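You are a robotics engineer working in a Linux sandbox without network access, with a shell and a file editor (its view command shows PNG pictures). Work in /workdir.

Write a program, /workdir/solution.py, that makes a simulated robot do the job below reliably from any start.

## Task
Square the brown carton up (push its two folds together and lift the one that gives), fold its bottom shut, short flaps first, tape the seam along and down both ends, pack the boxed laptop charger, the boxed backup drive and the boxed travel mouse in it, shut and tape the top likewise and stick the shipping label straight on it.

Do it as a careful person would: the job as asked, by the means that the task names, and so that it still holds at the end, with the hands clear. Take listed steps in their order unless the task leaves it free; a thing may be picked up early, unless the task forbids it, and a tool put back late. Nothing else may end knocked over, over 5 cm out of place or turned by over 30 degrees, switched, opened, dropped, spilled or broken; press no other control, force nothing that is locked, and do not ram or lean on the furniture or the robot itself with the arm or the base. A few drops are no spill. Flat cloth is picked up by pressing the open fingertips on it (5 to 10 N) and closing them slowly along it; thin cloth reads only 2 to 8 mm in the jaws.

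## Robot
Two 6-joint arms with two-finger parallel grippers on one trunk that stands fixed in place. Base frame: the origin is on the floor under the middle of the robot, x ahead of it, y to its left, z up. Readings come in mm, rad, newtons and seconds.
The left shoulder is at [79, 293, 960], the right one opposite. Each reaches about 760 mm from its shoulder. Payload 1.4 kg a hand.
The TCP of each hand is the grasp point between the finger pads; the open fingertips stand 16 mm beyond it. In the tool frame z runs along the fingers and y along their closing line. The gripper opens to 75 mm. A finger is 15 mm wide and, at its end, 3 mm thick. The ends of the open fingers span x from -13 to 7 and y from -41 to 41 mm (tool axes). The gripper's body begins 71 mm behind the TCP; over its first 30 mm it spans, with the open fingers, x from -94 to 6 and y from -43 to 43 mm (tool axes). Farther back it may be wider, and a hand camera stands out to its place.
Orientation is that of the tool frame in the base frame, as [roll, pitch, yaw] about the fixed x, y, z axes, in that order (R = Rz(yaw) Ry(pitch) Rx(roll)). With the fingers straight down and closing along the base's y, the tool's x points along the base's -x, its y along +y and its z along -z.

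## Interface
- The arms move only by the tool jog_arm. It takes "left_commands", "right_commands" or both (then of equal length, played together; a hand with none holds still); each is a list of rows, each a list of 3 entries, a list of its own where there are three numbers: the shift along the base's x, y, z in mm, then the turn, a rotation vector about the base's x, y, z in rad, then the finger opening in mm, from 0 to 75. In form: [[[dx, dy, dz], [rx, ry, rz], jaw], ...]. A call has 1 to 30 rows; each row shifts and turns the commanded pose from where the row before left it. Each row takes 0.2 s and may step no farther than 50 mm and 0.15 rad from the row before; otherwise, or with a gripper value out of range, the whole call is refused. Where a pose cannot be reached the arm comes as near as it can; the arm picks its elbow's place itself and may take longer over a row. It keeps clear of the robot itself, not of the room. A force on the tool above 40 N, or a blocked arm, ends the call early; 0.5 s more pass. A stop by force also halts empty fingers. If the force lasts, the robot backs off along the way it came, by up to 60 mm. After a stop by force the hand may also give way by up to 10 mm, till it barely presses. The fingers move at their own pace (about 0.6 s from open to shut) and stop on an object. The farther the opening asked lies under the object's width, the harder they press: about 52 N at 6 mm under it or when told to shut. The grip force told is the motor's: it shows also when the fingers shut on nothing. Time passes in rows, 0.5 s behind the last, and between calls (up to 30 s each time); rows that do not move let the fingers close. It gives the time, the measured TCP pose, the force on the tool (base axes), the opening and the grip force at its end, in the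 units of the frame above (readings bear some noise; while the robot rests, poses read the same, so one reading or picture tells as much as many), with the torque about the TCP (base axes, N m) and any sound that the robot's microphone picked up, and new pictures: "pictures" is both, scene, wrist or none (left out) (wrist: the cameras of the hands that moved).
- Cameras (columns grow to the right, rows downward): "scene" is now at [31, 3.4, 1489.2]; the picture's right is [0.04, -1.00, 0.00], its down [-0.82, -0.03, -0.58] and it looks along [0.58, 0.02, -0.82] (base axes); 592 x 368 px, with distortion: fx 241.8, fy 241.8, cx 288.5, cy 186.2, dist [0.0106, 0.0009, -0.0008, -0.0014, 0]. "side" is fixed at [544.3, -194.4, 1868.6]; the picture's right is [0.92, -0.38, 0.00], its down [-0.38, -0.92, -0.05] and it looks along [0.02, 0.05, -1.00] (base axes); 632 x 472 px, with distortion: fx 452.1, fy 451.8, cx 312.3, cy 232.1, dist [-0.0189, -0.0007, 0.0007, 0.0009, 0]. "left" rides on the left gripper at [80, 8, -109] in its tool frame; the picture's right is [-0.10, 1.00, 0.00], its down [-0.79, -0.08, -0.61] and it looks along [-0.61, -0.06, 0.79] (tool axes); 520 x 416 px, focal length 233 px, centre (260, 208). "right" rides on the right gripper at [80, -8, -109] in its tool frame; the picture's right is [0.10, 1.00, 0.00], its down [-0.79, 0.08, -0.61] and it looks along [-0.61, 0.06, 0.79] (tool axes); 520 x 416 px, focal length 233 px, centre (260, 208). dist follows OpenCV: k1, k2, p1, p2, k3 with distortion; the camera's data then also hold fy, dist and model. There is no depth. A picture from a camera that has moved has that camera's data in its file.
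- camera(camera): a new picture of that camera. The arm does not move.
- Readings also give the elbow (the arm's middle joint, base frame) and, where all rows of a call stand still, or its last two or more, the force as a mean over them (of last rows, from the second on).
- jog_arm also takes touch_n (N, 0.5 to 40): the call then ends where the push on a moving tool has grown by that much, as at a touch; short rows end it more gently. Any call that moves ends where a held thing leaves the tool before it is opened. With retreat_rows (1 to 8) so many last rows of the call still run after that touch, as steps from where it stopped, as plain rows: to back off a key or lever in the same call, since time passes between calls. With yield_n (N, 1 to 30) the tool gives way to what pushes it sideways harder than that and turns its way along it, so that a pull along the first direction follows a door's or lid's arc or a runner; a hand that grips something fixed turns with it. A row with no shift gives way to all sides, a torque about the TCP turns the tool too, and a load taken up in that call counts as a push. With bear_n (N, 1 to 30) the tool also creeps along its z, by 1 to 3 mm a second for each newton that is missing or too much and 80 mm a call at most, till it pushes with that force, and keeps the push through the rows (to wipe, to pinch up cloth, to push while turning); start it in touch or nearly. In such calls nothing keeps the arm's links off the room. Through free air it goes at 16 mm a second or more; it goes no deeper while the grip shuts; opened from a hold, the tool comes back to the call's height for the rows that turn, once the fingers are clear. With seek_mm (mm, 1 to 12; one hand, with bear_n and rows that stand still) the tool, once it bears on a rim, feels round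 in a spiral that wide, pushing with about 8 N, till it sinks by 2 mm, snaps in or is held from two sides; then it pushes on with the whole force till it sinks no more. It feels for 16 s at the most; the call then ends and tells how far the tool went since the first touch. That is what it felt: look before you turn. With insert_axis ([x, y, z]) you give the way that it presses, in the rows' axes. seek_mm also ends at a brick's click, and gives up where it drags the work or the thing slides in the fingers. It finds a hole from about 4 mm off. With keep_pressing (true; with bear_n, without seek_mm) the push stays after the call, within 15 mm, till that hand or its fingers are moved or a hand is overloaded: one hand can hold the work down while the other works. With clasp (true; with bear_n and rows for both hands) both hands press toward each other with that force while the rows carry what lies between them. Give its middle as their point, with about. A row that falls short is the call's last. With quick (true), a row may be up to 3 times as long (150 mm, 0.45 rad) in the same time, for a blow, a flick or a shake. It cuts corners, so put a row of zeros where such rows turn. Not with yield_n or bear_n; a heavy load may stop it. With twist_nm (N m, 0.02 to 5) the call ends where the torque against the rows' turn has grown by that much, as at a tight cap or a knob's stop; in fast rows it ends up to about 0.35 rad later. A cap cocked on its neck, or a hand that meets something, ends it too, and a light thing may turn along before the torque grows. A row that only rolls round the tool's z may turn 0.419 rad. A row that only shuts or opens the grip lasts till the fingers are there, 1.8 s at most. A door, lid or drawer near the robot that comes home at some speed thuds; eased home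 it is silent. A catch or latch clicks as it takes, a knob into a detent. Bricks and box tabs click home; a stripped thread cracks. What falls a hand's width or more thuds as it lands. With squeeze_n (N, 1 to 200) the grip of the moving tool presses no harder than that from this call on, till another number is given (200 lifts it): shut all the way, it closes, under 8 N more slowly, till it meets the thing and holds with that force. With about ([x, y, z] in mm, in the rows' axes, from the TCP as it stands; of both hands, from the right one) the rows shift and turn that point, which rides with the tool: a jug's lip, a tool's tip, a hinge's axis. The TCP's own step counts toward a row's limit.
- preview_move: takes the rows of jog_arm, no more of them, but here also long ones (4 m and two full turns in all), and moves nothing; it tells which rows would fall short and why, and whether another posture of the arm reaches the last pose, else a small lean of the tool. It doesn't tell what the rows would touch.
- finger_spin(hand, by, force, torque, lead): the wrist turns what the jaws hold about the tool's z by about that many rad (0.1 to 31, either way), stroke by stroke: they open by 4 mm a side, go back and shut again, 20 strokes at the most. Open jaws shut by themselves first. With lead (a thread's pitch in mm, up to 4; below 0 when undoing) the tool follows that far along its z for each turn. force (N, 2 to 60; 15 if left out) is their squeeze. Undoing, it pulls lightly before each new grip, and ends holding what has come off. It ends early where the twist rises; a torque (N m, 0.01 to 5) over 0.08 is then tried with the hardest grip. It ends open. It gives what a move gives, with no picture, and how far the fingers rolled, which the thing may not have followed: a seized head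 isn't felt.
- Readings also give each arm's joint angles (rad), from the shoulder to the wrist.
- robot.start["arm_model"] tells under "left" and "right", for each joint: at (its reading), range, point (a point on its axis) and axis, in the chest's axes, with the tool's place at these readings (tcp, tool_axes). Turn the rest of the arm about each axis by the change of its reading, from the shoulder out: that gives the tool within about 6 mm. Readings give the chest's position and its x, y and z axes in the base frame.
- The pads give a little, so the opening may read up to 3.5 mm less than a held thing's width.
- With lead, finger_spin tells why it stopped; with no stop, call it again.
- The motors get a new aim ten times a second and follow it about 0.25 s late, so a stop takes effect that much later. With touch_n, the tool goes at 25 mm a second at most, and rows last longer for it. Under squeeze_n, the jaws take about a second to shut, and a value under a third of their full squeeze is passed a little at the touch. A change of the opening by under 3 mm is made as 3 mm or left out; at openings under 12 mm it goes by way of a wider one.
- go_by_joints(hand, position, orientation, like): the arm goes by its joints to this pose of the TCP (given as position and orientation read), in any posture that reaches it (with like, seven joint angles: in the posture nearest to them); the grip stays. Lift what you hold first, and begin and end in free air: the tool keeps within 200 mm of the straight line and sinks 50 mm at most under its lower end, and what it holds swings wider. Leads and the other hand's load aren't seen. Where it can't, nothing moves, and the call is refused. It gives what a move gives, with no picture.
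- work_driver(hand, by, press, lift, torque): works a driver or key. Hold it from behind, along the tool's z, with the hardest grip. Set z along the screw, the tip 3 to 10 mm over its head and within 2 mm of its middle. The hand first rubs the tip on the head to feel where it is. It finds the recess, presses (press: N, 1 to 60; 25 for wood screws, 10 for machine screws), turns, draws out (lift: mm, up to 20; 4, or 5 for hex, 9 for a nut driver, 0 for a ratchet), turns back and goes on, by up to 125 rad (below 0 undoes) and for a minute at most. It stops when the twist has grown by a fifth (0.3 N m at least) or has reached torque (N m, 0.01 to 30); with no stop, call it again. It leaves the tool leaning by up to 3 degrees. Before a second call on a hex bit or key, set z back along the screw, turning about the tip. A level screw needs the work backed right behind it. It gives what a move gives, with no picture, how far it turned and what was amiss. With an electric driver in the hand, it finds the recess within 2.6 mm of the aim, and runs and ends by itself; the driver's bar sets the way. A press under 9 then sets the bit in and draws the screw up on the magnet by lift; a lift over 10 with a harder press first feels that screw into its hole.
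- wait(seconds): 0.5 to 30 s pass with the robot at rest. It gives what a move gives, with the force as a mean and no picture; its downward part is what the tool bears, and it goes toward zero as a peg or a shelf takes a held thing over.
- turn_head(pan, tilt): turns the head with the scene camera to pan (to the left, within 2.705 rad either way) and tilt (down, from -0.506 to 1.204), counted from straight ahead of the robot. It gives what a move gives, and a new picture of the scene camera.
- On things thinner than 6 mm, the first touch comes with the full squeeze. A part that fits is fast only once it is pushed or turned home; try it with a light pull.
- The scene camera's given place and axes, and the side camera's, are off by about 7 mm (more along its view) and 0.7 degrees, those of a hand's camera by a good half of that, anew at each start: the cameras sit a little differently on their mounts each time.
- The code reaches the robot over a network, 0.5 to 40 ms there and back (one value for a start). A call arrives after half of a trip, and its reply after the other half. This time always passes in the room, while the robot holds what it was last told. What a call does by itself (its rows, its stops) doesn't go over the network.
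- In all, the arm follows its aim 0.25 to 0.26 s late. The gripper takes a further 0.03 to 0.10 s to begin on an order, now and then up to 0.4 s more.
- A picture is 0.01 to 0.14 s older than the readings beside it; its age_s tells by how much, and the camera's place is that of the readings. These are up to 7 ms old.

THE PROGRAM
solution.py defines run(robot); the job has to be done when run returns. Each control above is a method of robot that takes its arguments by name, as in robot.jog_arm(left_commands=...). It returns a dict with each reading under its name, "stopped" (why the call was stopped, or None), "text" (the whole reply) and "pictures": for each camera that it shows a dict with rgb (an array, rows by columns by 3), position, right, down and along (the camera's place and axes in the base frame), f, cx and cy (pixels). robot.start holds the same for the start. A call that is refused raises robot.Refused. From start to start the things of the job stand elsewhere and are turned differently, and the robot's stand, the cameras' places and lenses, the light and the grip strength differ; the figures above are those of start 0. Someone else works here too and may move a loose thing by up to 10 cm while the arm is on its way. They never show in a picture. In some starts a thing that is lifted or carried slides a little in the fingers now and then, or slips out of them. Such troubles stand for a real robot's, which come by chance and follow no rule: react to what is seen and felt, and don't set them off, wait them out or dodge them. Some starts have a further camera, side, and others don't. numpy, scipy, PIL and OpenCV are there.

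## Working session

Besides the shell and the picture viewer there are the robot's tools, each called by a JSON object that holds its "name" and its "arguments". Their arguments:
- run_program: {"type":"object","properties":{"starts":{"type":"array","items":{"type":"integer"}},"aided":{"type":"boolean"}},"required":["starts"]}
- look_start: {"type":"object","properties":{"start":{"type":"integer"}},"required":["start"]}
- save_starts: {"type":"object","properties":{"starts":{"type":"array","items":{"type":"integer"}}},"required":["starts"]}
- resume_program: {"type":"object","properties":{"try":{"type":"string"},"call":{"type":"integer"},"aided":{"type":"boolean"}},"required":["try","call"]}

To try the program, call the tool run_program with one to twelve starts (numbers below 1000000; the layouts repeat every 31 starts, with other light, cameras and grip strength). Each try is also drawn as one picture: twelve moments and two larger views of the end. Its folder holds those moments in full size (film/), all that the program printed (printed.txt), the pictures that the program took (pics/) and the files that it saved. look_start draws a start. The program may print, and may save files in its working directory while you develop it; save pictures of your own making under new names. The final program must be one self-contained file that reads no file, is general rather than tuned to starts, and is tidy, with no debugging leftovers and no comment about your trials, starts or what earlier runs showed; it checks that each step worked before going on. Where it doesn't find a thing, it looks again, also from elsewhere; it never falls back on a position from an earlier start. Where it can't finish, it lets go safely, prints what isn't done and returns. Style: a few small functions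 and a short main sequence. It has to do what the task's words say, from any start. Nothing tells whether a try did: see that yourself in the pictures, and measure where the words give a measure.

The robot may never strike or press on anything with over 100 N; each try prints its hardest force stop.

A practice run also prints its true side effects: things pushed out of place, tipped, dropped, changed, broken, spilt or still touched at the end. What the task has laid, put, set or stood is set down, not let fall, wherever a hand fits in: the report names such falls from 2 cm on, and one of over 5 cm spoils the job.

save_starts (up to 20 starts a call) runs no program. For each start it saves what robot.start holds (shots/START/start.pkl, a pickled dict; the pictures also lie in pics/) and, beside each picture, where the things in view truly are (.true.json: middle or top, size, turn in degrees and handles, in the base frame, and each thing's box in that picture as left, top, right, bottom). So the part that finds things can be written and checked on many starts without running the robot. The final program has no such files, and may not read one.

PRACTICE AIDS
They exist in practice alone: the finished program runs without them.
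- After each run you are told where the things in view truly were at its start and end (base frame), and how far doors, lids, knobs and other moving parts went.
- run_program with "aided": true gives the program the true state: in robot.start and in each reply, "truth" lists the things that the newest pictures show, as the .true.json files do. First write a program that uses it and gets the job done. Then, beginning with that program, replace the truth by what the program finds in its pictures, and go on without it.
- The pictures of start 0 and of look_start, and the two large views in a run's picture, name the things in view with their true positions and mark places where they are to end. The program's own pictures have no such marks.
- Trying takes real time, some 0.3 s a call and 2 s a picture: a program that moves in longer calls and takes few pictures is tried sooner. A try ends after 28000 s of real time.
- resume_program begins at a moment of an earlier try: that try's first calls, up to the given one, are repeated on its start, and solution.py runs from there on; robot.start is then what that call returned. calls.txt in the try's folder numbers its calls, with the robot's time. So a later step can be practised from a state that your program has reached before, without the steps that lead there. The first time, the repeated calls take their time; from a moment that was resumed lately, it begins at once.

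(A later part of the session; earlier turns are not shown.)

```bash
cd /workdir && wc -l src/*.py && cat src/10_base.py && cat src/90_main.py
```

```text
  150 src/10_base.py
  337 src/20_sight.py
   84 src/30_things.py
  172 src/40_arms.py
  155 src/45_plan.py
  162 src/50_survey.py
   66 src/60_gun.py
   79 src/61_slide.py
  158 src/62_square.py
  217 src/64_flaps.py
  132 src/66_tape.py
   65 src/68_turn.py
  107 src/70_pack.py
   97 src/72_label.py
   29 src/90_main.py
 2010 total
"""Square up a flat carton, shut and tape its bottom, pack it, shut and tape its top, label it.

Lengths are in mm, forces in N, angles in degrees (joint angles and rotation vectors in rad).
"""
import re
from collections import namedtuple
from functools import cache, partial
from itertools import cycle, groupby, product

import cv2
import numpy as np
from scipy.ndimage import binary_fill_holes
from scipy.spatial.distance import cdist
from scipy.spatial.transform import Rotation

X, Y, Z = np.eye(3)
ZERO = np.zeros(3)
HANDS = ('left', 'right')
CAMERAS = ('scene', *HANDS)
BENCH, ROOM_LEFT = 740.0, 480.0


class Trouble(Exception):
    """A step did not work."""


def succeeds(step, *arguments):
    try:
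        step(*arguments)
    except Trouble:
        return False
    return True


# ---------------------------------------------------------------- geometry

def unit(v):
    return np.asarray(v, float) / np.linalg.norm(v)


def rot(vector):
    return cv2.Rodrigues(np.asarray(vector, float))[0]


def rotvec(matrix):
    return Rotation.from_matrix(matrix).as_rotvec()


def turn(axis, degrees):
    return rot(np.asarray(axis) * np.radians(degrees))


def mix(a, b, degrees):
    """Direction a, swung by an angle toward the perpendicular direction b."""
    return a * np.cos(np.radians(degrees)) + b * np.sin(np.radians(degrees))


def level(heading):
    return mix(X, Y, heading)


def heading_of(v):
    return np.degrees(np.arctan2(v[1], v[0]))


def wrap(degrees, period=360):
    return (degrees + period / 2) % period - period / 2


def on_bench(p, height=0.0):
    return np.array([p[0], p[1], BENCH + height])


def frame(fingers, camera_side):
    """Tool frame with the fingers along one direction and the camera toward another."""
    z = unit(fingers)
    x = unit(camera_side - z * (z @ camera_side))
    return np.column_stack([x, np.cross(z, x), z])


def reaching(heading, slope, roll=0.0):
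    """Tool frame whose fingers point along a heading and down by a slope, camera below."""
    ahead = level(heading)
    return frame(mix(ahead, -Z, slope), mix(-Z, -ahead, slope)) @ turn(Z, roll)


# ---------------------------------------------------------------- the arms' build

JOINT_MIN = np.array([-2.583, -1.536, 0.035, -1.536, 0.035, -2.059])
JOINT_MAX = np.array([3.019, 2.059, 3.054, 1.536, 3.107, 2.059])
JOINT_SWEEP = np.array([450, 300, 300, 250, 200, 100])
STIFFNESS = np.array([330e3, 400e3, 280e3, 14e3, 12e3, 10e3])
LINKS = np.array([[0, 0, 0], [20, 0, 0], [20, 0, 264], [265, 0, 324], [339, 0, 324],
                  [374.3, 0, 324], [505.3, 0, 280.0]])
LINK_WEIGHTS, FLEX = [0, 0, 12, 5, 4.5, 8, 3], 1.05e-6
SIDE = {'left': 1, 'right': -1}
TIP = np.array([-3, 0, 16.0])


def shoulder(hand):
    return np.array([60, 300 * SIDE[hand], 960.0])


def forward(hand, joints):
    """Points on the six joint axes and the TCP, the tool frame, and the axes."""
    side = SIDE[hand]
    points = LINKS + shoulder(hand)
    axes = np.array([-side * Z, Y, Y, Y, side * Z, -side * X])
    tool = np.column_stack([-Z, Y, X])
    for j, angle in enumerate(joints - np.array([0, 0, np.pi / 2, 0, np.pi / 2, 0])):
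        step = rot(axes[j] * angle)
        points[j + 1:] = points[j] + (points[j + 1:] - points[j]) @ step.T
        axes[j + 1:] = axes[j + 1:] @ step.T
        tool = step @ tool
    return points, tool, axes


def inverse(hand, tcp, tool):
    """Joint angles for a pose, and the room (degrees, or mm / 2 of reach) left to the limits."""
    side = SIDE[hand]
    wrist = tcp - tool @ [44, 0, 166.3] - shoulder(hand)
    swing = np.arctan2(wrist[1], wrist[0])
    local = rot(-swing * Z) @ tool
    pitch = np.arctan2(-local[2, 2], local[0, 2])
    pitch += 2 * np.pi * (pitch < -2)
    yaw = np.arcsin(np.clip(local[1, 2], -1, 1))
    out = np.hypot(wrist[0], wrist[1]) - 20 - 74 * np.cos(pitch)
    up = wrist[2] + 74 * np.sin(pitch)
    upper, fore, span = 264, np.hypot(245, 60), np.hypot(out, up)
    bend = np.arccos(np.clip((span ** 2 + upper ** 2 - fore ** 2) / (2 * span * upper), -1, 1))
    lift = np.arctan2(out, up) - bend
    dip = np.arctan2(upper * np.cos(lift) - up, out - upper * np.sin(lift)) + np.arctan2(60, 245)
    rest = (rot(pitch * Y) @ rot(yaw * Z)).T @ local
    joints = np.array([-side * swing, lift, dip - lift + np.pi / 2, pitch - dip,
                       np.pi / 2 + side * yaw, -side * np.arctan2(rest[2, 1], rest[1, 1])])
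    room = np.degrees(min((joints - JOINT_MIN).min(), (JOINT_MAX - joints).min()))
    return joints, min(room, (upper + fore - span) / 2)


def droop(hand, joints):
    """How far the links bend under their own weight, as joint angles."""
    points, _, axes = forward(hand, joints)
    moments = np.cross(points[None] - points[:6, None], -Z) * np.triu([LINK_WEIGHTS] * 6)[..., None]
    return FLEX * (axes * moments.sum(1)).sum(1)


def true_arm(hand, joints, errors):
    """Like forward, for an arm whose errors are six joint offsets and a shift."""
    points, tool, axes = forward(hand, joints + errors[:6] + droop(hand, joints))
    return points + errors[6:9], tool, axes


# ---------------------------------------------------------------- the job

STEPS = [('find the things', survey),
         ('square the carton up', square_up),
         ('stand it bottom up', stand_tube),
         ('fold the short bottom flaps', shut_short_flaps),
         ('fold the long bottom flaps', shut_long_flaps),
         ('tape the bottom', tape_seam),
         ('turn the carton over', turn_over),
         ('pack it', pack_all),
         ('fold the short top flaps', shut_short_flaps),
         ('fold the long top flaps', shut_long_flaps),
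         ('tape the top', tape_seam),
         ('stick the label on', label_carton),
         ('put the tape gun back', lambda bot: persist(bot, 'gun', ['right'], return_gun))]


def run(robot):
    bot = Bot(robot)
    for done, (_, step) in enumerate(STEPS):
        try:
            step(bot)
        except Trouble as trouble:
            for hand in HANDS:
                succeeds(let_go, bot, hand)
            print(f'Stopped: {trouble}. Not done:', ', '.join(words for words, _ in STEPS[done:]))
            return
```

```bash
cd /workdir && cat src/40_arms.py
```

```text
# ---------------------------------------------------------------- moving the arms

Aim = namedtuple('Aim', 'point tool jaw force at', defaults=(None, ZERO, TIP))
Aim.__doc__ = 'The tool point at goes to point and exerts force there; jaw None leaves the grip.'
Load = namedtuple('Load', 'weight middle bulk', defaults=(0.0, ZERO, ZERO[None]))
Load.__doc__ = 'What a hand holds: its weight, its middle and points that outline it, in the tool frame.'
GIVE = np.r_[[0.28] * 3, [0.03] * 3]
REST = np.array([0.0, -0.3, 1.35, 0.55, 1.57, 0.0])


def tcp_of(aim):
    return aim.point - aim.tool @ aim.at


def aim_of(hand, joints):
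    points, tool, _ = forward(hand, joints)
    return Aim(points[-1] + tool @ TIP, tool)


def backed(aim, distance, jaw=None):
    return aim._replace(point=aim.point - distance * aim.tool[:, 2], jaw=jaw)


def between(a, b, share):
    start = tcp_of(a) + a.tool @ b.at
    return Aim(start + share * (b.point - start), rot(share * rotvec(b.tool @ a.tool.T)) @ a.tool,
               b.jaw, a.force + share * (b.force - a.force), b.at)


class Bot:
    """The robot, with its arms' errors taken out as far as the pictures have shown them."""

    def __init__(self, robot):
        self.robot, self.reply, self.belief = robot, robot.start, Belief()
        self.belief.set('scene', 0, HEAD_SIGMA)
        self.mounts, self.sent, self.aims, self.bench_colours = {}, {}, {}, {}
        self.jaws, self.heard, self.homes, self.edge = dict.fromkeys(HANDS, 75.0), [], {}, None
        self.loads = dict.fromkeys(HANDS, Load())
        for hand in HANDS:
            self.belief.set(hand, 0, ARM_SIGMA)
            self.take_up(hand)
            (tcp, tool), (eye, axes) = self.sent[hand], camera_pose(robot.start['pictures'][hand])
            self.mounts[hand] = tool.T @ (eye - tcp), tool.T @ axes

    def note(self, *words):
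        pass

    def take_up(self, hand):
        """Go on from where the hand has got to."""
        self.sent[hand] = (np.array(self.reply[hand + '_position'], float),
                           Rotation.from_euler('xyz', self.reply[hand + '_orientation']).as_matrix())
        self.aims[hand] = self.where(hand)

    def anchor(self, hand):
        """Command the hand's present goal anew as an absolute pose; it has to be in free air."""
        tcp, tool = self.sent[hand]
        try:
            self.reply = self.robot.go_by_joints(
                hand=hand, position=tcp.tolist(), orientation=Rotation.from_matrix(tool).as_euler('xyz').tolist(),
                like=list(self.reply[hand + '_joint angles']))
        except self.robot.Refused as refusal:
            self.note(refusal)

    def readings(self, hand):
        return np.delete(self.reply[hand + '_joint angles'], 2)

    def joints(self, hand):
        """The joint readings, less what the links give under load."""
        return self.readings(hand) - GIVE * (inverse(hand, *self.sent[hand])[0] - self.readings(hand))

    def where(self, hand, at=TIP):
        points, tool, _ = true_arm(hand, self.joints(hand), self.belief[hand])
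        return Aim(points[-1] + tool @ at, tool, at=at)

    def gap(self, hand):
        return self.reply[hand + '_finger_gap']

    def force(self, hand):
        return np.array(self.reply.get(hand + '_mean force', self.reply[hand + '_contact_force']))

    def shifted(self, hand, shift=ZERO, **changes):
        return self.aims[hand]._replace(point=self.aims[hand].point + shift, **{'jaw': None, **changes})

    def command(self, hand, aim):
        """The joint command that brings the true tool to the aim, bearing its force and load."""
        errors = self.belief[hand]
        joints = inverse(hand, tcp_of(aim) - errors[6:9], aim.tool)[0]
        points, _, axes = forward(hand, joints)
        weight, middle, _ = self.loads[hand]
        moments = (np.cross(aim.point - points[:6], aim.force)
                   + np.cross(tcp_of(aim) + aim.tool @ middle - points[:6], weight * Z))
        bearing = (1 + GIVE) * (axes * moments).sum(1) / STIFFNESS
        return joints - errors[:6] - droop(hand, joints) + bearing

    def move(self, speed=25, swing=0.11, hold=1, squeeze=None, **paths):
        """Move the named hands in step, on straight lines through an aim or a list of aims."""
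        paths = {hand: path if isinstance(path, list) else [path] for hand, path in paths.items()}
        steps = {hand: [] for hand in paths}
        for stage in zip(*paths.values()):
            legs = [(hand, self.aims[hand], goal) for hand, goal in zip(paths, stage)]
            count = int(max(max(np.linalg.norm(b.point - between(a, b, 0).point) / speed,
                                np.linalg.norm(rotvec(b.tool @ a.tool.T)) / swing,
                                np.linalg.norm(b.force - a.force) / 4) for _, a, b in legs) + 0.999) or 1
            for hand, a, b in legs:
                steps[hand] += [(self.command(hand, between(a, b, (k + 1) / count)), b.jaw) for k in range(count)]
                self.aims[hand] = b
        self.play(steps, hold, **({'squeeze_n': squeeze} if squeeze else {}))

    def arrive(self, hand, aim, speed=10):
        """Move to an aim, and lead the command on by what the joints' friction has left; gives that lead."""
        self.move(speed, **{hand: aim})
        lead = np.clip(0.8 * (aim.point - self.where(hand, aim.at).point), -8, 8)
        if np.linalg.norm(lead) > 2:
            self.move(**{hand: self.shifted(hand, lead)})
        return lead

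    def travel(self, hold=1, **goals):
        """Move the named hands through free air by their joints, to aims or joint angles."""
        legs = {}
        for hand, goal in goals.items():
            goal = goal if isinstance(goal, Aim) else aim_of(hand, goal)
            legs[hand] = inverse(hand, *self.sent[hand])[0], self.command(hand, goal), goal.jaw
            self.aims[hand] = goal
        count = int(max(abs(b - a) @ [9, 6, 6, 5, 5, 4] for a, b, _ in legs.values()) * 0.8) + 2
        shares = (1 - np.cos(np.pi * np.arange(1, count + 1) / count)) / 4 + np.arange(1, count + 1) / count / 2
        self.play({hand: [(a + share * (b - a), jaw) for share in shares]
                   for hand, (a, b, jaw) in legs.items()}, hold)

    def grip(self, hand, jaw, squeeze=200):
        self.move(hold=3 if squeeze == 200 else 7, squeeze=squeeze, **{hand: self.shifted(hand, jaw=jaw)})
        return self.gap(hand)

    def play(self, steps, hold, **options):
        """Send joint commands as rows; a call that is cut short is a trouble."""
        rows = {hand: [] for hand in steps}
        for stage in zip(*steps.values()):
            changes = {}
            for hand, (joints, jaw) in zip(steps, stage):
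                points, tool, _ = forward(hand, np.clip(joints, JOINT_MIN + [0, 0, 0.15, 0, 0, 0] + 0.005,
                                                        JOINT_MAX - 0.005))
                changes[hand] = points[-1] - self.sent[hand][0], rotvec(tool @ self.sent[hand][1].T)
                self.sent[hand] = points[-1], tool
                self.jaws[hand] = self.jaws[hand] if jaw is None else float(jaw)
            parts = int(max(max(np.linalg.norm(shift) / 49, np.linalg.norm(spin) / 0.147)
                            for shift, spin in changes.values())) + 1
            for hand, (shift, spin) in changes.items():
                rows[hand] += [[(shift / parts).tolist(), (spin / parts).tolist(), self.jaws[hand]]] * parts
        for hand in rows:
            rows[hand] += [[[0, 0, 0], [0, 0, 0], self.jaws[hand]]] * hold
        for first in range(0, len(rows[hand]), 30):
            self.reply = self.robot.jog_arm(
                pictures='none', **options, **{hand + '_commands': rows[hand][first:first + 30] for hand in rows})
            self.heard += re.findall(r'\w+', ' '.join(re.findall(r'heard: (.*)', self.reply['text'])))
            if self.reply['stopped'] or 'out of reach' in self.reply['text']:
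                for hand in rows:
                    self.take_up(hand)
                raise Trouble(self.reply['stopped'] or 'a pose is out of reach')

    def snap(self, camera):
        picture = self.robot.camera(camera=camera)['pictures'][camera]
        if camera == 'scene':
            view = View(camera, picture)
        else:
            view = View(camera, picture, self.joints(camera), self.mounts[camera])
        view.place(self.belief)
        for hand in set(HANDS) - {camera}:
            view.hide(balls(hand, self.where(hand), self.gap(hand))[0], RADII)
        if camera in self.bench_colours:
            view.classify(self.bench_colours[camera])
        return view
```

```bash
cd /workdir && cat src/45_plan.py src/50_survey.py
```

```text
# ---------------------------------------------------------------- keeping clear

HAND_BALLS = np.array(
    [[x, side * y, 16 - 87 * t, 3 + 2 * t, side] for t in np.linspace(0.15, 1, 6) for side in (1, -1)
     for x in np.linspace(-9 - 81 * t, 3, 2 + int(4 * t)) for y in {2 + 3 * t, min(27 * t, 20)}]
    + [[x, y, z, 10, 0] for x in range(-84, 0, 20) for y in (-33, 0, 33) for z in (-81, -93)]
    + [[x, y, -72, 2, 0] for x in (-93, 5) for y in range(-42, 43, 21)]
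    + [[x, 58 * side, -88, 10, -side] for x in (-84, -60) for side in (1, -1)]
    + [[-44, 0, z, 31, 0] for z in (-115, -140, -166)]
    + [[x, 0, -126, 6, 0] for x in range(0, 61, 15)] + [[86, 0, -124, 17, 0]], float)
RADII = np.r_[HAND_BALLS[:, 3], [28] * 2, [38, 42], [36] * 12]
BERTHS = np.r_[np.maximum(HAND_BALLS[:, 3] + 4, 1.65 * HAND_BALLS[:, 3] - 1), 36, 36, 50, 46, 46, 46, 50, 56, 70, 90, 112,
               112, 90, 80, 80, 80]
FROM_TIP = np.r_[np.clip((TIP[2] - HAND_BALLS[:, 2]) / 100, 0.15, 1), [1] * 16]
FURNITURE = [(Z[None], BENCH, True), (-Y[None], -ROOM_LEFT, False),
             (*faces(slab('dark', np.array([40, 0, 770]), 138 * X, 448 * Y, 96 * Z)), False),
             (*faces(slab('dark', np.array([10, 0, 860]), 70 * X, 70 * Y, 700 * Z)), False)]


def balls(hand, aim, jaw):
    """Centres of balls that fill the hand and the arm, and the room to the joints' limits."""
    joints, room = inverse(hand, tcp_of(aim), aim.tool)
    points, _, axes = forward(hand, joints)
    local = HAND_BALLS[:, :3] + HAND_BALLS[:, 4:] * jaw / 2 * Y
    motor = points[4] + 0.19 * (points[3] - points[4]) + np.outer([52, 76], SIDE[hand] * axes[4])
    return np.vstack([tcp_of(aim) + local @ aim.tool.T, motor, np.linspace(points[4], points[3], 2),
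                      np.linspace(points[3], points[2], 7), np.linspace(points[2], points[1], 5)]), room


def obstacles(bot, ignore=(), touched=()):
    """The faces of the things' solids, and whether the fingertips are meant to touch them."""
    return [(*faces(solid), name in touched) for name in bot.belief.shapes if name not in ('mat', *ignore)
            for solid in bot.belief.solids(name)]


def gap_round(centres, walls, other):
    """The least clearance of an arm's balls from obstacles and from the other arm's balls."""
    gaps = []
    for normals, offsets, touched in walls + FURNITURE:
        gap = (centres @ normals.T - offsets).max(1) - RADII
        gaps.append((gap + 2) / FROM_TIP if touched else gap)
    if other is not None:
        gaps.append((cdist(centres, other[0]) - BERTHS).min(1) - BERTHS)
    return np.min(gaps)


def ease(hand, aim, jaw, walls, other=None):
    """How freely the hand stands there: the least of its clearance (mm) and its joints' room."""
    centres, room = balls(hand, aim, jaw)
    return min(2 * room, gap_round(centres, walls, other))


def clearance(points, walls):
    return min((points @ normals.T - offsets).max(1).min() for normals, offsets, _ in walls)


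def other_hand(hand):
    return HANDS[hand == 'left']


def best_of(options, scores, enough=np.inf):
    """The option whose least score is the highest, or the first that has enough; and that score."""
    best, highest = None, -np.inf
    for option in options:
        least = enough
        for score in scores(option):
            least = min(least, score)
            if least <= highest:
                break
        else:
            best, highest = option, least
        if highest >= enough:
            break
    return best, highest


def choose(bot, hand, plans, scenes, beside=(None,), enough=25, needed=-8):
    """The plan (a list of aims) whose tightest aim is the easiest; earlier plans win ties.

    scenes are the obstacles, and beside the other hand's aims, at each step of a plan.
    """
    mate = other_hand(hand)
    others = [aim and balls(mate, aim, bot.jaws[mate] if aim.jaw is None else aim.jaw) for aim in beside]

    def eases(plan):
        jaw = bot.jaws[hand]
        yield from (2 * inverse(hand, tcp_of(aim), aim.tool)[1] for aim in plan)
        for aim, walls, other in zip(plan, cycle(scenes), cycle(others)):
            jaw = jaw if aim.jaw is None else aim.jaw
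            yield ease(hand, aim, jaw, walls, other)
    best, least = best_of(plans, eases, enough)
    bot.note('ease', hand, round(least), describe(best[0].tool))
    if least < needed:
        raise Trouble(f'the {hand} hand finds no room')
    return best


def describe(tool):
    heading, slope = heading_of(tool[:, 2]), np.degrees(np.arcsin(-tool[2, 2]))
    return round(heading), round(slope), round(heading_of((reaching(heading, slope).T @ tool)[:, 0]))


TOOLS = [reaching(heading, slope, roll) for slope in (60, 70, 50, 80, 40, 30, 20)
         for heading in range(-140, 141, 20) for roll in range(-180, 180, 30)]


def ways_between(hand, start, end):
    """Lists of joint angles to pass between two postures, the shortest first."""
    def above(joints):
        points, tool, _ = forward(hand, joints)
        lifted = [inverse(hand, points[-1] + up * Z - back * tool[:, 2], tool)[0]
                  for up, back in ((80, 0), (50, 60), (150, 30), (0, 60))]
        return [[], *([np.clip(q, JOINT_MIN + 0.05, JOINT_MAX - 0.05)] for q in lifted)]
    middles = [[], [(start + end) / 2 + [0, -0.3, -0.1, 0.2, 0, 0]], [(start + end) / 4 + REST / 2], [REST],
               [np.r_[q[0], REST[1:3], q[3:]] for q in (start, end)]]
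    return sorted((a + b + c for a, b, c in product(above(start), middles, above(end))), key=len)


def go(bot, hand, goal):
    """Travel through free air to an aim or to joint angles, by the simplest way that is clear."""
    goal = goal if isinstance(goal, Aim) else aim_of(hand, goal)
    start, end = bot.joints(hand), inverse(hand, tcp_of(goal), goal.tool)[0]
    walls, mate, jaw = obstacles(bot), other_hand(hand), bot.jaws[hand] if goal.jaw is None else goal.jaw
    other = balls(mate, bot.where(mate), bot.jaws[mate])

    def free(joints):
        aim = aim_of(hand, joints)
        return min(gap_round(balls(hand, aim, jaw)[0], walls, other),
                   clearance(tcp_of(aim) + bot.loads[hand].bulk @ aim.tool.T, walls + FURNITURE))
    ends = [(joints, free(joints)) for joints in (start, end)]

    @cache
    def spare(a, b):
        stops = np.linspace(a, b, int(abs(np.subtract(a, b)) @ JOINT_SWEEP / 25) + 3)[1:]
        return min(free(q) - min(20, *(gap + abs(q - there) @ JOINT_SWEEP / 12 for there, gap in ends)) for q in stops)

    def spares(way):
        stops = [tuple(q) for q in (start, *way, end)]
        return map(spare, stops, stops[1:])
    best, least = best_of(ways_between(hand, start, end), spares, -2)
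    if least < -2: bot.note('way', hand, len(best), round(least), [round(gap) for _, gap in ends])  # DEV
    for joints in best:
        bot.travel(hold=0, **{hand: joints})
    bot.travel(**{hand: goal})


def pointing_at(hand, target, distance):
    """Aims from which the hand's camera has the target in the free half of its picture."""
    straight = heading_of(target - shoulder(hand))
    for slope in (55, 45, 65, 35):
        for heading in straight - SIDE[hand] * np.array([25, 10, 40, -5]):
            tool = reaching(heading, slope)
            yield [Aim(target - tool @ [10, 0, distance], tool, 75)]


# ---------------------------------------------------------------- finding things

LOOKOUTS = {
    'left': [[-0.03, 0.17, 2.35, -0.34, 1.0, -1.58], [0.64, 0.64, 1.41, 0.59, 0.81, -1.64],
             [0.65, 1.04, 0.84, 0.46, 1.23, 0.03], [1.21, 0.63, 1.3, 1.11, 2.16, -1.3],
             [0.98, 1.06, 0.77, 0.91, 2.31, -1.88], [1.0, 1.0, 0.81, 1.01, 2.31, 1.01],
             [0.66, 0.42, 1.81, 0.23, 1.72, 1.69], [0.4, -0.5, 2.54, 0.35, 1.58, 0.11],
             [0.03, 0.64, 1.8, 1.19, 0.57, 1.04]],
    'right': [[0.24, 0.37, 1.76, 0.7, 1.55, 0.54], [0.57, 1.12, 0.78, 1.3, 0.82, 0.99],
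              [0.09, 0.38, 1.93, 0.4, 0.84, 1.42], [0.79, 0.51, 1.96, -0.41, 2.04, 1.45],
              [-0.49, -0.04, 2.5, -0.18, 1.44, 0.9], [-0.36, -0.24, 2.64, 0.09, 0.91, -0.82],
              [0.2, 0.77, 1.14, 1.11, 0.85, -1.86], [-0.37, 0.2, 1.89, 1.07, 1.54, -1.78],
              [0.94, 0.85, 1.26, 0.44, 2.17, -1.37]]}


def look_around(bot):
    """Pictures from the head, and from each hand in postures that span its joints."""
    bot.travel(left=REST, right=REST)
    views = [bot.snap('scene')]
    for hand in HANDS:
        for joints in LOOKOUTS[hand]:
            bot.travel(hold=2, **{hand: np.array(joints)})
            views.append(bot.snap(hand))
        bot.travel(**{hand: REST})
    return views


SOUGHT = {
    'mat': (mat_shape, range(-45, 45, 3)),
    'carton': (flat_shape, range(-150, 30, 3)),
    'gun': (gun_shape, range(-180, 180, 6)),
    'feeder': (feeder_shape, range(-174, 0, 6)),
    **{name: (partial(item_shape, name), range(0, 180, 6)) for name in ITEMS}}


def find(bot, views, name, least=0.35):
    """Search the pictures for a thing, and believe it to be where it shows best; tells whether it does show."""
    pose, score = search(views, *SOUGHT[name])
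    bot.note('find', name, pose, round(score, 2))
    if score > least:
        bot.belief.set(name, pose, [10, 10, 6], SOUGHT[name][0])
    return score > least


def front_edge(view):
    """The inward normal and the offset of the bench's front edge."""
    grid = bench_grid(0, 5)[18:80, 80:210]
    votes = sum(view.sample(view.masks[colour], grid) for colour in ('bench', 'mat', 'card')).ravel() - 0.5
    options = []
    for heading in range(-60, 61):
        depths = grid.reshape(-1, 3) @ level(heading)
        order = np.argsort(-depths)
        sums = np.cumsum(votes[order])
        options.append((sums.max(), heading, depths[order][sums.argmax()]))
    _, heading, offset = max(options)
    return level(heading), offset + 9


def inboard(bot, pose, margin):
    """The pose, moved ahead if need be to lie a margin behind the bench's edge."""
    normal, offset = bot.edge
    return pose + max(0, offset + margin - on_bench(pose) @ normal) / normal[0] * X


def survey(bot):
    views = look_around(bot)
    for camera in CAMERAS:
        bot.bench_colours[camera] = np.median([v.bench_colour() for v in views if v.camera == camera], 0)
    for view in views:
        view.classify(bot.bench_colours[view.camera])
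    if not any([find(bot, views[:1], name, 0.1) for name in ('mat', 'carton')]):
        raise Trouble('the bench is not in sight')
    refine(bot.belief, views, (32, 24, 16, 10, 6), rough=True)
    missing = [name for name in SOUGHT if name not in bot.belief.slots and not find(bot, views, name)]
    bot.note({k: round(float(v), 2) for k, v in refine(bot.belief, views, (12, 8, 6, 4, 4)).items()})
    bot.edge = front_edge(views[0])
    bot.note('edge', round(heading_of(bot.edge[0])), round(bot.edge[1]), 'errs', bot.errs())
    for name in missing:
        seek(bot, name)


def seek(bot, name, hands=HANDS):
    """Look for a loose thing from the head, and from the free hands over one part of the bench after another."""
    near = on_bench(bot.belief[name] if name in bot.belief.slots else bot.where(hands[0]).point)
    spots = [near] + [on_bench((480, y)) for y in (-500, -170, 160)]
    for hand in hands:
        go(bot, hand, REST)
        bot.anchor(hand)
    views = [bot.snap('scene')]
    for spot in spots:
        hand = min(hands, key=lambda hand: np.linalg.norm(spot - shoulder(hand)))
        if succeeds(look_at, bot, hand, spot):
            views.append(bot.snap(hand))
            go(bot, hand, REST)
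        if find(bot, views, name):
            refine(bot.belief, views, (14, 9, 6, 4), ['mat', name])
            return
    raise Trouble(f'the {name} is not to be found')


def look_at(bot, hand, target):
    go(bot, hand, choose(bot, hand, pointing_at(hand, target, 260), [obstacles(bot)], [bot.where(other_hand(hand))])[0])


def watch(bot, name, target, slack):
    """Look at a thing that may have moved by about slack, from the head and both hands."""
    bot.belief.loosen(name, slack)
    for hand in HANDS:
        go(bot, hand, REST)
    views = [bot.snap('scene')]
    for hand in HANDS:
        look_at(bot, hand, target)
    bot.move(hold=1, **{hand: bot.shifted(hand) for hand in HANDS})
    views += [bot.snap(hand) for hand in HANDS]
    refine(bot.belief, views, (40, 28, 20, 14), [name], rough=True)
    return refine(bot.belief, views, (10, 6, 4, 4), ['mat', name])[name]


def glance(bot, cameras, name, slack, reaches=(16, 10, 6, 4)):
    """Correct the belief by pictures from where the hands are."""
    bot.belief.loosen(name, slack)
    return refine(bot.belief, [bot.snap(camera) for camera in cameras], reaches)[name]


def confirm(bot, name, hand):
    """Make sure that a loose thing is still where it was, and correct the belief."""
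    views, before = [bot.snap(camera) for camera in ('scene', hand)], bot.belief[name]
    pose, score = search(views, *SOUGHT[name], before)
    bot.note('confirm', name, round(score, 2), before, pose)
    if score < 0.25 or np.hypot(*(pose - before)[:2]) > 18 or abs(wrap(pose[2] - before[2], 180)) > 14:
        raise Trouble(f'the {name} has been moved')
    bot.belief.loosen(name, [4, 4, 3])
    bot.note('fit', round(refine(bot.belief, views, (14, 9, 6, 4))[name], 2), bot.belief[name])


def let_go(bot, hand):
    """Lower what the hand holds till it rests, open the fingers, and draw back."""
    bot.aims[hand] = bot.where(hand)
    if bot.loads[hand].weight and bot.gap(hand) > 8:
        for _ in range(40):
            if (not succeeds(partial(bot.move, 5, **{hand: bot.shifted(hand, -15 * Z)}))
                    or bot.where(hand).point[2] > bot.aims[hand].point[2] + 14):
                break
    bot.loads[hand], bot.aims[hand] = Load(), bot.where(hand)
    if bot.aims[hand].point[2] < BENCH + 300:
        succeeds(bot.grip, hand, min(75, bot.gap(hand) + 15))
        succeeds(partial(bot.move, 15, **{hand: slid_off(bot.shifted(hand, 15 * Z))}))


def persist(bot, name, hands, step, *arguments, tries=4):
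    """Do a step with a loose thing; after a trouble let go, look for the thing, and try again."""
    for _ in range(tries - 1):
        try:
            return step(bot, *arguments)
        except Trouble as trouble:
            bot.note('RETRY', name, trouble)
            for hand in hands:
                let_go(bot, hand)
            seek(bot, name, hands)
    return step(bot, *arguments)
```

```bash
cd /workdir && cat src/64_flaps.py src/30_things.py
```

```text
# ---------------------------------------------------------------- folding flaps

LEFT_END, RIGHT_END, NEAR, FAR = range(4)
LEANS = {'left': (70, 80, 60, 50, 40, 30, 20, 10, 0), 'right': (-25, -15, -35, -5)}


def rim(bot):
    return bot.belief.shapes['carton'].args[0]


def hinge(bot, flap):
    return hinges(rim(bot), bot.belief['carton'])[flap]


def on_flap(bot, flap, angle, reach, along, off):
    """A point off the middle plane of an upper flap that is folded in by an angle."""
    middle, half, inward = hinge(bot, flap)
    return middle + along * unit(half) + reach * mix(Z, inward, angle) + off * mix(-inward, Z, angle)


def scene_with(bot, angles, touched=(), held=None):
    """The obstacles as they are once some flaps stand at other angles, without a flap that is held."""
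    pose = bot.belief['carton']
    pose[4 + np.array(list(angles), int)] = list(angles.values())
    return obstacles(bot, ['carton']) + [(*faces(solid), k // 2 in touched)
                                         for k, solid in enumerate(box_shape(rim(bot), pose)) if (k - 1) / 2 != held]


def believe_flaps(bot, angles):
    for flap, angle in angles.items():
        bot.belief.mean[bot.belief.slots['carton'][4 + flap]] = angle


def wall_pose(bot, flap):
    middle, half, _ = hinge(bot, flap)
    return [*middle[:2], heading_of(half)]


def carried(aim, start, goal):
    """An aim that rides with a thing from one pose on the bench to another."""
    spin = turn(Z, goal[2] - start[2])
    return aim._replace(point=on_bench(goal) + spin @ (aim.point - on_bench(start)), tool=spin @ aim.tool)


def believe_near_wall(bot, wall, skew):
    middle = on_bench(wall) + (SHORT + BOARD) / 2 * level(wall[2] - 90 + skew)
    bot.belief.mean[bot.belief.slots['carton'][:4]] = *middle[:2], wall[2], skew


def pinch_flap(bot, hand, flap, angles=(), reach=58, shared=2):
    """Pinch a long flap at the hand's own end and bear down; gives aims that swing it through some angles.

    The other hand stays where it is for the first few of the steps.
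    """
    _, half, inward = hinge(bot, flap)
    own, now = SIDE[hand] * unit(half), bot.belief['carton'][4 + flap]
    angles = [now, now, *angles]

    def path(lean, side, place):
        aims = [Aim(on_flap(bot, flap, angle, reach, SIDE[hand] * place, 0),
                    frame(-mix(mix(Z, inward, angle), own, lean), side * own), 9, at=ZERO) for angle in angles]
        return [backed(aims[0], 65, 30), backed(aims[0], 0, 30), *aims[2:], slid_off(aims[-1], 14)]
    aims = choose(bot, hand, (path(lean, side, place) for place in (85, 75, 65, 55) for lean in LEANS[hand]
                              for side in (1, -1)), [scene_with(bot, {}, [flap, LEFT_END, RIGHT_END], flap)],
                  [bot.where(other_hand(hand))] * shared + [None] * len(angles), 14)
    aims = approach(bot, hand, flap, aims)
    bot.move(12, **{hand: aims[:2]})
    if not 0.7 < bot.grip(hand, 0) < 8:
        raise Trouble('the flap is not in the fingers')
    bot.move(**{hand: bot.shifted(hand, force=-3 * Z)})
    return [aim._replace(jaw=None, force=-3 * Z) for aim in aims[2:-1]]


def slid_off(aim, jaw=None):
    """The fingertips drawn back along the fingers; a hand that lies low raises its wrist meanwhile."""
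    fingers = aim.tool[:, 2]
    return Aim(tcp_of(aim) + aim.tool @ TIP - 55 * fingers,
               turn(unit(np.cross(Z, fingers)), 20 * (fingers[2] > -0.4)) @ aim.tool, jaw)


def withdraw(bot, hand, jaw=None):
    """Ease off, open the jaws if told, and draw the hand back."""
    if jaw:
        bot.move(hold=3, **{hand: bot.shifted(hand, force=ZERO, jaw=jaw)})
    bot.move(15, **{hand: slid_off(bot.shifted(hand, (0 if jaw else 30) * Z))})


def flap_path(bot, hand, flap, angles, ways, tools, jaw=0, others={}, beside=None, rising=0, push=3):
    """Aims that swing a flap through some angles with a fingertip, by the clearest of the tools and ways.

    A way is the reach from the hinge and the place along it, for all angles or for each. With open
    jaws the flap stands between the fingers, and the outer finger pushes it. The last aim also has
    to suit the angles of other flaps, and an aim of the other hand, if these are given. The fingers
    get steeper by rising as the flap goes down.
    """
    inward, now = hinge(bot, flap)[2], bot.belief['carton'][4 + flap]
    steps = [(now, 0, 30, 45 if jaw else 10), (now, 0, 25, 0), (now, 0, 4, 0)]
    steps += [(angle, k, 2, 0) for k, angle in enumerate(angles)]

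    def path(tool, way):
        tip = TIP - jaw / 2 * Y * np.sign(inward @ tool[:, 1])
        reach, place, _ = np.broadcast_arrays(*way, angles)
        upright = unit(np.cross(Z, tool[:, 2]))
        return [Aim(on_flap(bot, flap, angle, reach[k], place[k], off) + lift * Z,
                    turn(upright, rising * np.clip(angle / 70, 0, 1)) @ tool, jaw,
                    push * (off == 2) * mix(inward, -Z, angle), tip) for angle, k, off, lift in steps]
    scenes = [scene_with(bot, {flap: step[0]}, [flap]) for step in steps[:-1]]
    scenes.append(scene_with(bot, {flap: angles[-1], **others}, range(max(flap, RIGHT_END) + 1 + (flap == NEAR))))
    mate = bot.where(other_hand(hand))
    return choose(bot, hand, (path(tool, way) for tool in tools for way in ways), scenes,
                  [mate] * len(scenes[1:]) + [beside or mate], 20)


def approach(bot, hand, flap, aims):
    """Go to the first of some aims at a flap and look at the carton; gives the aims as they should then be."""
    go(bot, hand, aims[0])
    before = wall_pose(bot, flap)
    check_carton(bot)
    return [carried(aim, before, wall_pose(bot, flap)) for aim in aims]


def check_carton(bot):
    bot.note('fit', round(glance(bot, CAMERAS, 'carton', [7, 7, 3, 2, 5, 5, 3, 3], (26, 18, 12, 7, 4)), 2), bot.belief['carton'], bot.miss())


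def press_flap(bot, hand, flap, angles, *plan, **options):
    bot.move(10, **{hand: approach(bot, hand, flap, flap_path(bot, hand, flap, angles, *plan, **options))})
    believe_flaps(bot, {flap: angles[-1]})
    bot.show(hand)


def straddling(closing, slopes, twists=(0,)):
    """Tool frames whose jaws close along a level direction."""
    ahead = np.cross(closing, Z)
    return [frame(fingers, side * np.cross(turn(Z, twist) @ closing, fingers)) for twist in twists for slope in slopes
            for fingers in [turn(Z, twist) @ mix(ahead, -Z, slope)] for side in (1, -1)]


def draw_to(bot, place):
    """Draw the carton to its place by the near flap, bend that flap clear of the short ones, and keep hold."""
    go(bot, 'right', REST)
    aims = pinch_flap(bot, 'left', NEAR, (0, -12, -20, -8), 65, 3)
    wall = [*(on_bench(place) + (SHORT + BOARD) / 2 * level(place[2] + 90))[:2], place[2]]
    aims = [carried(aim, wall_pose(bot, NEAR), wall) for aim in aims]
    bot.move(6, 0.04, left=[bot.shifted('left', force=ZERO), aims[0]._replace(force=ZERO)])
    bot.move(8, left=aims[1:])
    believe_flaps(bot, {NEAR: -7})
    believe_near_wall(bot, wall, bot.belief['carton'][3])
    check_carton(bot)


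def shut_short_flaps(bot):
    """Fold the short flaps, each while the other hand holds the near flap; the right hand ends on both."""
    draw_to(bot, work_place(bot))
    believe_near_wall(bot, wall_pose(bot, NEAR), 0)
    heading = bot.belief['carton'][2]
    swing, beside_near = (22, 45, 70, 90), [((62, 60, 55, 50), (-57, -57, -55, -50))]
    aims = flap_path(bot, 'right', RIGHT_END, swing, beside_near,
                     [reaching(heading - off, slope, roll) for slope in (60, 55, 65, 50) for off in range(20, 111, 10)
                      for roll in range(-90, 91, 15)], rising=12)
    go(bot, 'right', aims[0])
    bot.move(10, right=aims[1:])
    bot.show('right')
    bot.move(15, right=aims[0]._replace(point=aims[-1].point + 70 * Z - 50 * level(heading)))
    withdraw(bot, 'left', 30)
    go(bot, 'left', REST)
    believe_flaps(bot, {NEAR: -2, RIGHT_END: 52})
    bot.show('free')
    bot.move(right=pinch_flap(bot, 'right', NEAR, (-7,))[0]._replace(force=-8 * Z))
    believe_flaps(bot, {NEAR: -6})
    press_flap(bot, 'left', LEFT_END, swing, [((62, 60, 55, 45), (-45, -45, -40, -35))],
               [reaching(heading - off, slope, roll) for slope in (40, 45, 50) for off in (190, 200, 180, 210)
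                for roll in (-90, 90, -60, 60)], push=4)
    withdraw(bot, 'right', 30)
    believe_flaps(bot, {NEAR: -2})
    press_flap(bot, 'right', RIGHT_END, (65, 78, 92), [(68, s) for s in (-25, -30, -20, -15, -10)],
               straddling(level(heading), (70, 75, 65, 80, 85)), 75, {FAR: 40})
    withdraw(bot, 'left')
    bot.show('covered')


def shut_long_flaps(bot):
    along = level(bot.belief['carton'][2])
    aims = pinch_flap(bot, 'left', FAR, (14, 27, 40, 58, 72), shared=5)
    bot.move(10, left=aims[:3])
    withdraw(bot, 'right')
    go(bot, 'right', REST)
    bot.move(10, left=aims[3:])
    cover = (bot, 'left', NEAR, (55, 72, 90), [(55, s) for s in (50, 65)],
             straddling(np.cross(along, Z), (50, 40, 60, 30), (0, 10, 20, -10)), 45)
    believe_flaps(bot, {FAR: 90})
    later = flap_path(*cover)[-1]
    believe_flaps(bot, {FAR: 72})
    aims = approach(bot, 'right', FAR, flap_path(bot, 'right', FAR, (75, 84, 90), [(60, s) for s in (-35, -55)],
                                                 TOOLS, beside=later, push=4))
    bot.move(10, right=aims[:-2])
    down = unit(aims[-3].force)
    bot.move(hold=2, left=bot.where('left')._replace(jaw=16),
             right=aims[-3]._replace(point=bot.where('right', aims[-3].at).point + down, force=7 * down))
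    bot.show('open')
    bot.move(15, left=slid_off(bot.aims['left']))
    bot.show('away')
    bot.move(8, right=[aims[-2]._replace(force=2 * aims[-2].force), aims[-1]._replace(force=-10 * Z)])
    believe_flaps(bot, {FAR: 90, LEFT_END: 90, RIGHT_END: 90})
    bot.show('far down')
    bot.move(10, left=pinch_flap(bot, 'left', NEAR, (15, 30, 46, 60, 74, 57, 38), shared=9))
    believe_flaps(bot, {NEAR: 35})
    withdraw(bot, 'left', 30)
    bot.show('released')
    press_flap(*cover)
    bot.move(left=bot.shifted('left', force=-12 * Z))
    withdraw(bot, 'right')
    go(bot, 'right', REST)
    believe_flaps(bot, dict.fromkeys(range(4), 90))
    bot.show('shut')


# ---------------------------------------------------------------- the things' shapes

ITEMS = {'charger': ('blue', 120, 55, 34), 'drive': ('green', 100, 52, 24), 'mouse': ('orange', 95, 56, 36)}
LONG, SHORT, FLAP, BOARD = 210.0, 150.0, 76.0, 3.5
WALL = 91.0
UPSIDE_DOWN, UPRIGHT = WALL + FLAP, WALL + BOARD


def placed(pose):
    """Origin on the bench and the two level axes of a pose [x, y, turn, ...]."""
    return on_bench(pose), level(pose[2]), level(pose[2] + 90)


def mat_shape(pose):
    origin, u, v = placed(pose)
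    return [slab('mat', origin, 179.7 * u, 179.7 * v, 0.1 * Z)]


def item_shape(name, pose):
    colour, length, width, height = ITEMS[name]
    origin, u, v = placed(pose)
    return [slab(colour, origin, (length - 0.7) / 2 * u, (width - 0.7) / 2 * v, (height - 0.5) * Z)]


def creases(pose):
    """The four creases of the lying carton [x, y, turn, opening]: the low fold first, the high third."""
    origin, u, _ = placed(pose)
    low, up = origin - LONG / 2 * u + BOARD * Z, SHORT * mix(u, Z, pose[3])
    return [low, low + LONG * u, low + LONG * u + up, low + up]


def tube_shape(pose):
    """The carton lying on a long wall; its bottom flaps point toward -v."""
    v, corners, solids = placed(pose)[2], creases(pose), []
    for k, (a, b) in enumerate(zip(corners, corners[1:] + corners[:1])):
        along, half = unit(b - a), WALL / 2 - 4 * (k % 2)
        skin = BOARD * np.cross(v, along)
        solids.append(slab('card', (a + b) / 2, (b - a) / 2, half * v, skin))
        solids.append(slab('card', (a + b) / 2, (b - a) / 2 - 3 * along, (half + FLAP) * v, skin))
    return solids


def flat_shape(pose):
    return tube_shape([*pose[:3], 2])


def hinges(rim, pose):
    """Middle, half length and inward direction of the upper hinges of the standing carton.

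    The pose is [x, y, turn, skew, then the four flaps' angles]; turn is the heading of its
    left end, and the hinges come in the order left, right, near, far.
    """
    middle, along, across = on_bench(pose, rim), level(pose[2]), level(pose[2] - 90 + pose[3])
    ends = [(middle + side * (LONG + BOARD) / 2 * along - 4 * Z, SHORT / 2 * across, side * np.cross(across, Z))
            for side in (1, -1)]
    return ends + [(middle - side * (SHORT + BOARD) / 2 * across, LONG / 2 * along, side * np.cross(along, Z))
                   for side in (1, -1)]


def box_shape(rim, pose):
    solids = []
    for (middle, half, inward), angle in zip(hinges(rim, pose), pose[4:]):
        drop, flap = (middle[2] - BENCH) / 2 * Z, FLAP / 2 * mix(Z, inward, angle)
        skin = BOARD * mix(-inward, Z, angle)
        solids.append(slab('card', middle - drop + BOARD / 2 * inward, half, drop, -BOARD * inward))
        solids.append(slab('card', middle + flap - skin / 2, half - 3 * unit(half), flap, skin))
    return solids


def gun_shape(pose):
    """The tape gun on its side, about the roll's middle; u runs from the handle to the roller."""
    origin, u, v = placed(pose)
    ring = np.array([mix(u, v, angle) for angle in range(0, 360, 20)])
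    return [prism('orange', origin + 4 * Z + 54 * ring, 50 * Z), prism('red', origin + 53 * Z + 38.3 * ring, 2 * Z),
            slab('red', origin - 127 * u - 26.5 * v + 14 * Z, 64 * u, 10.5 * v, 30 * Z)]


def feeder_shape(pose):
    """The label feeder and the label on it, about the label's middle; u runs across the label."""
    origin, u, v = placed(pose)
    return [slab('dark', origin + 26 * v, 60 * u, 59 * v, 74 * Z),
            slab('white', origin + 75 * Z, 38.5 * u, 57.5 * v, 0.1 * Z)]
```

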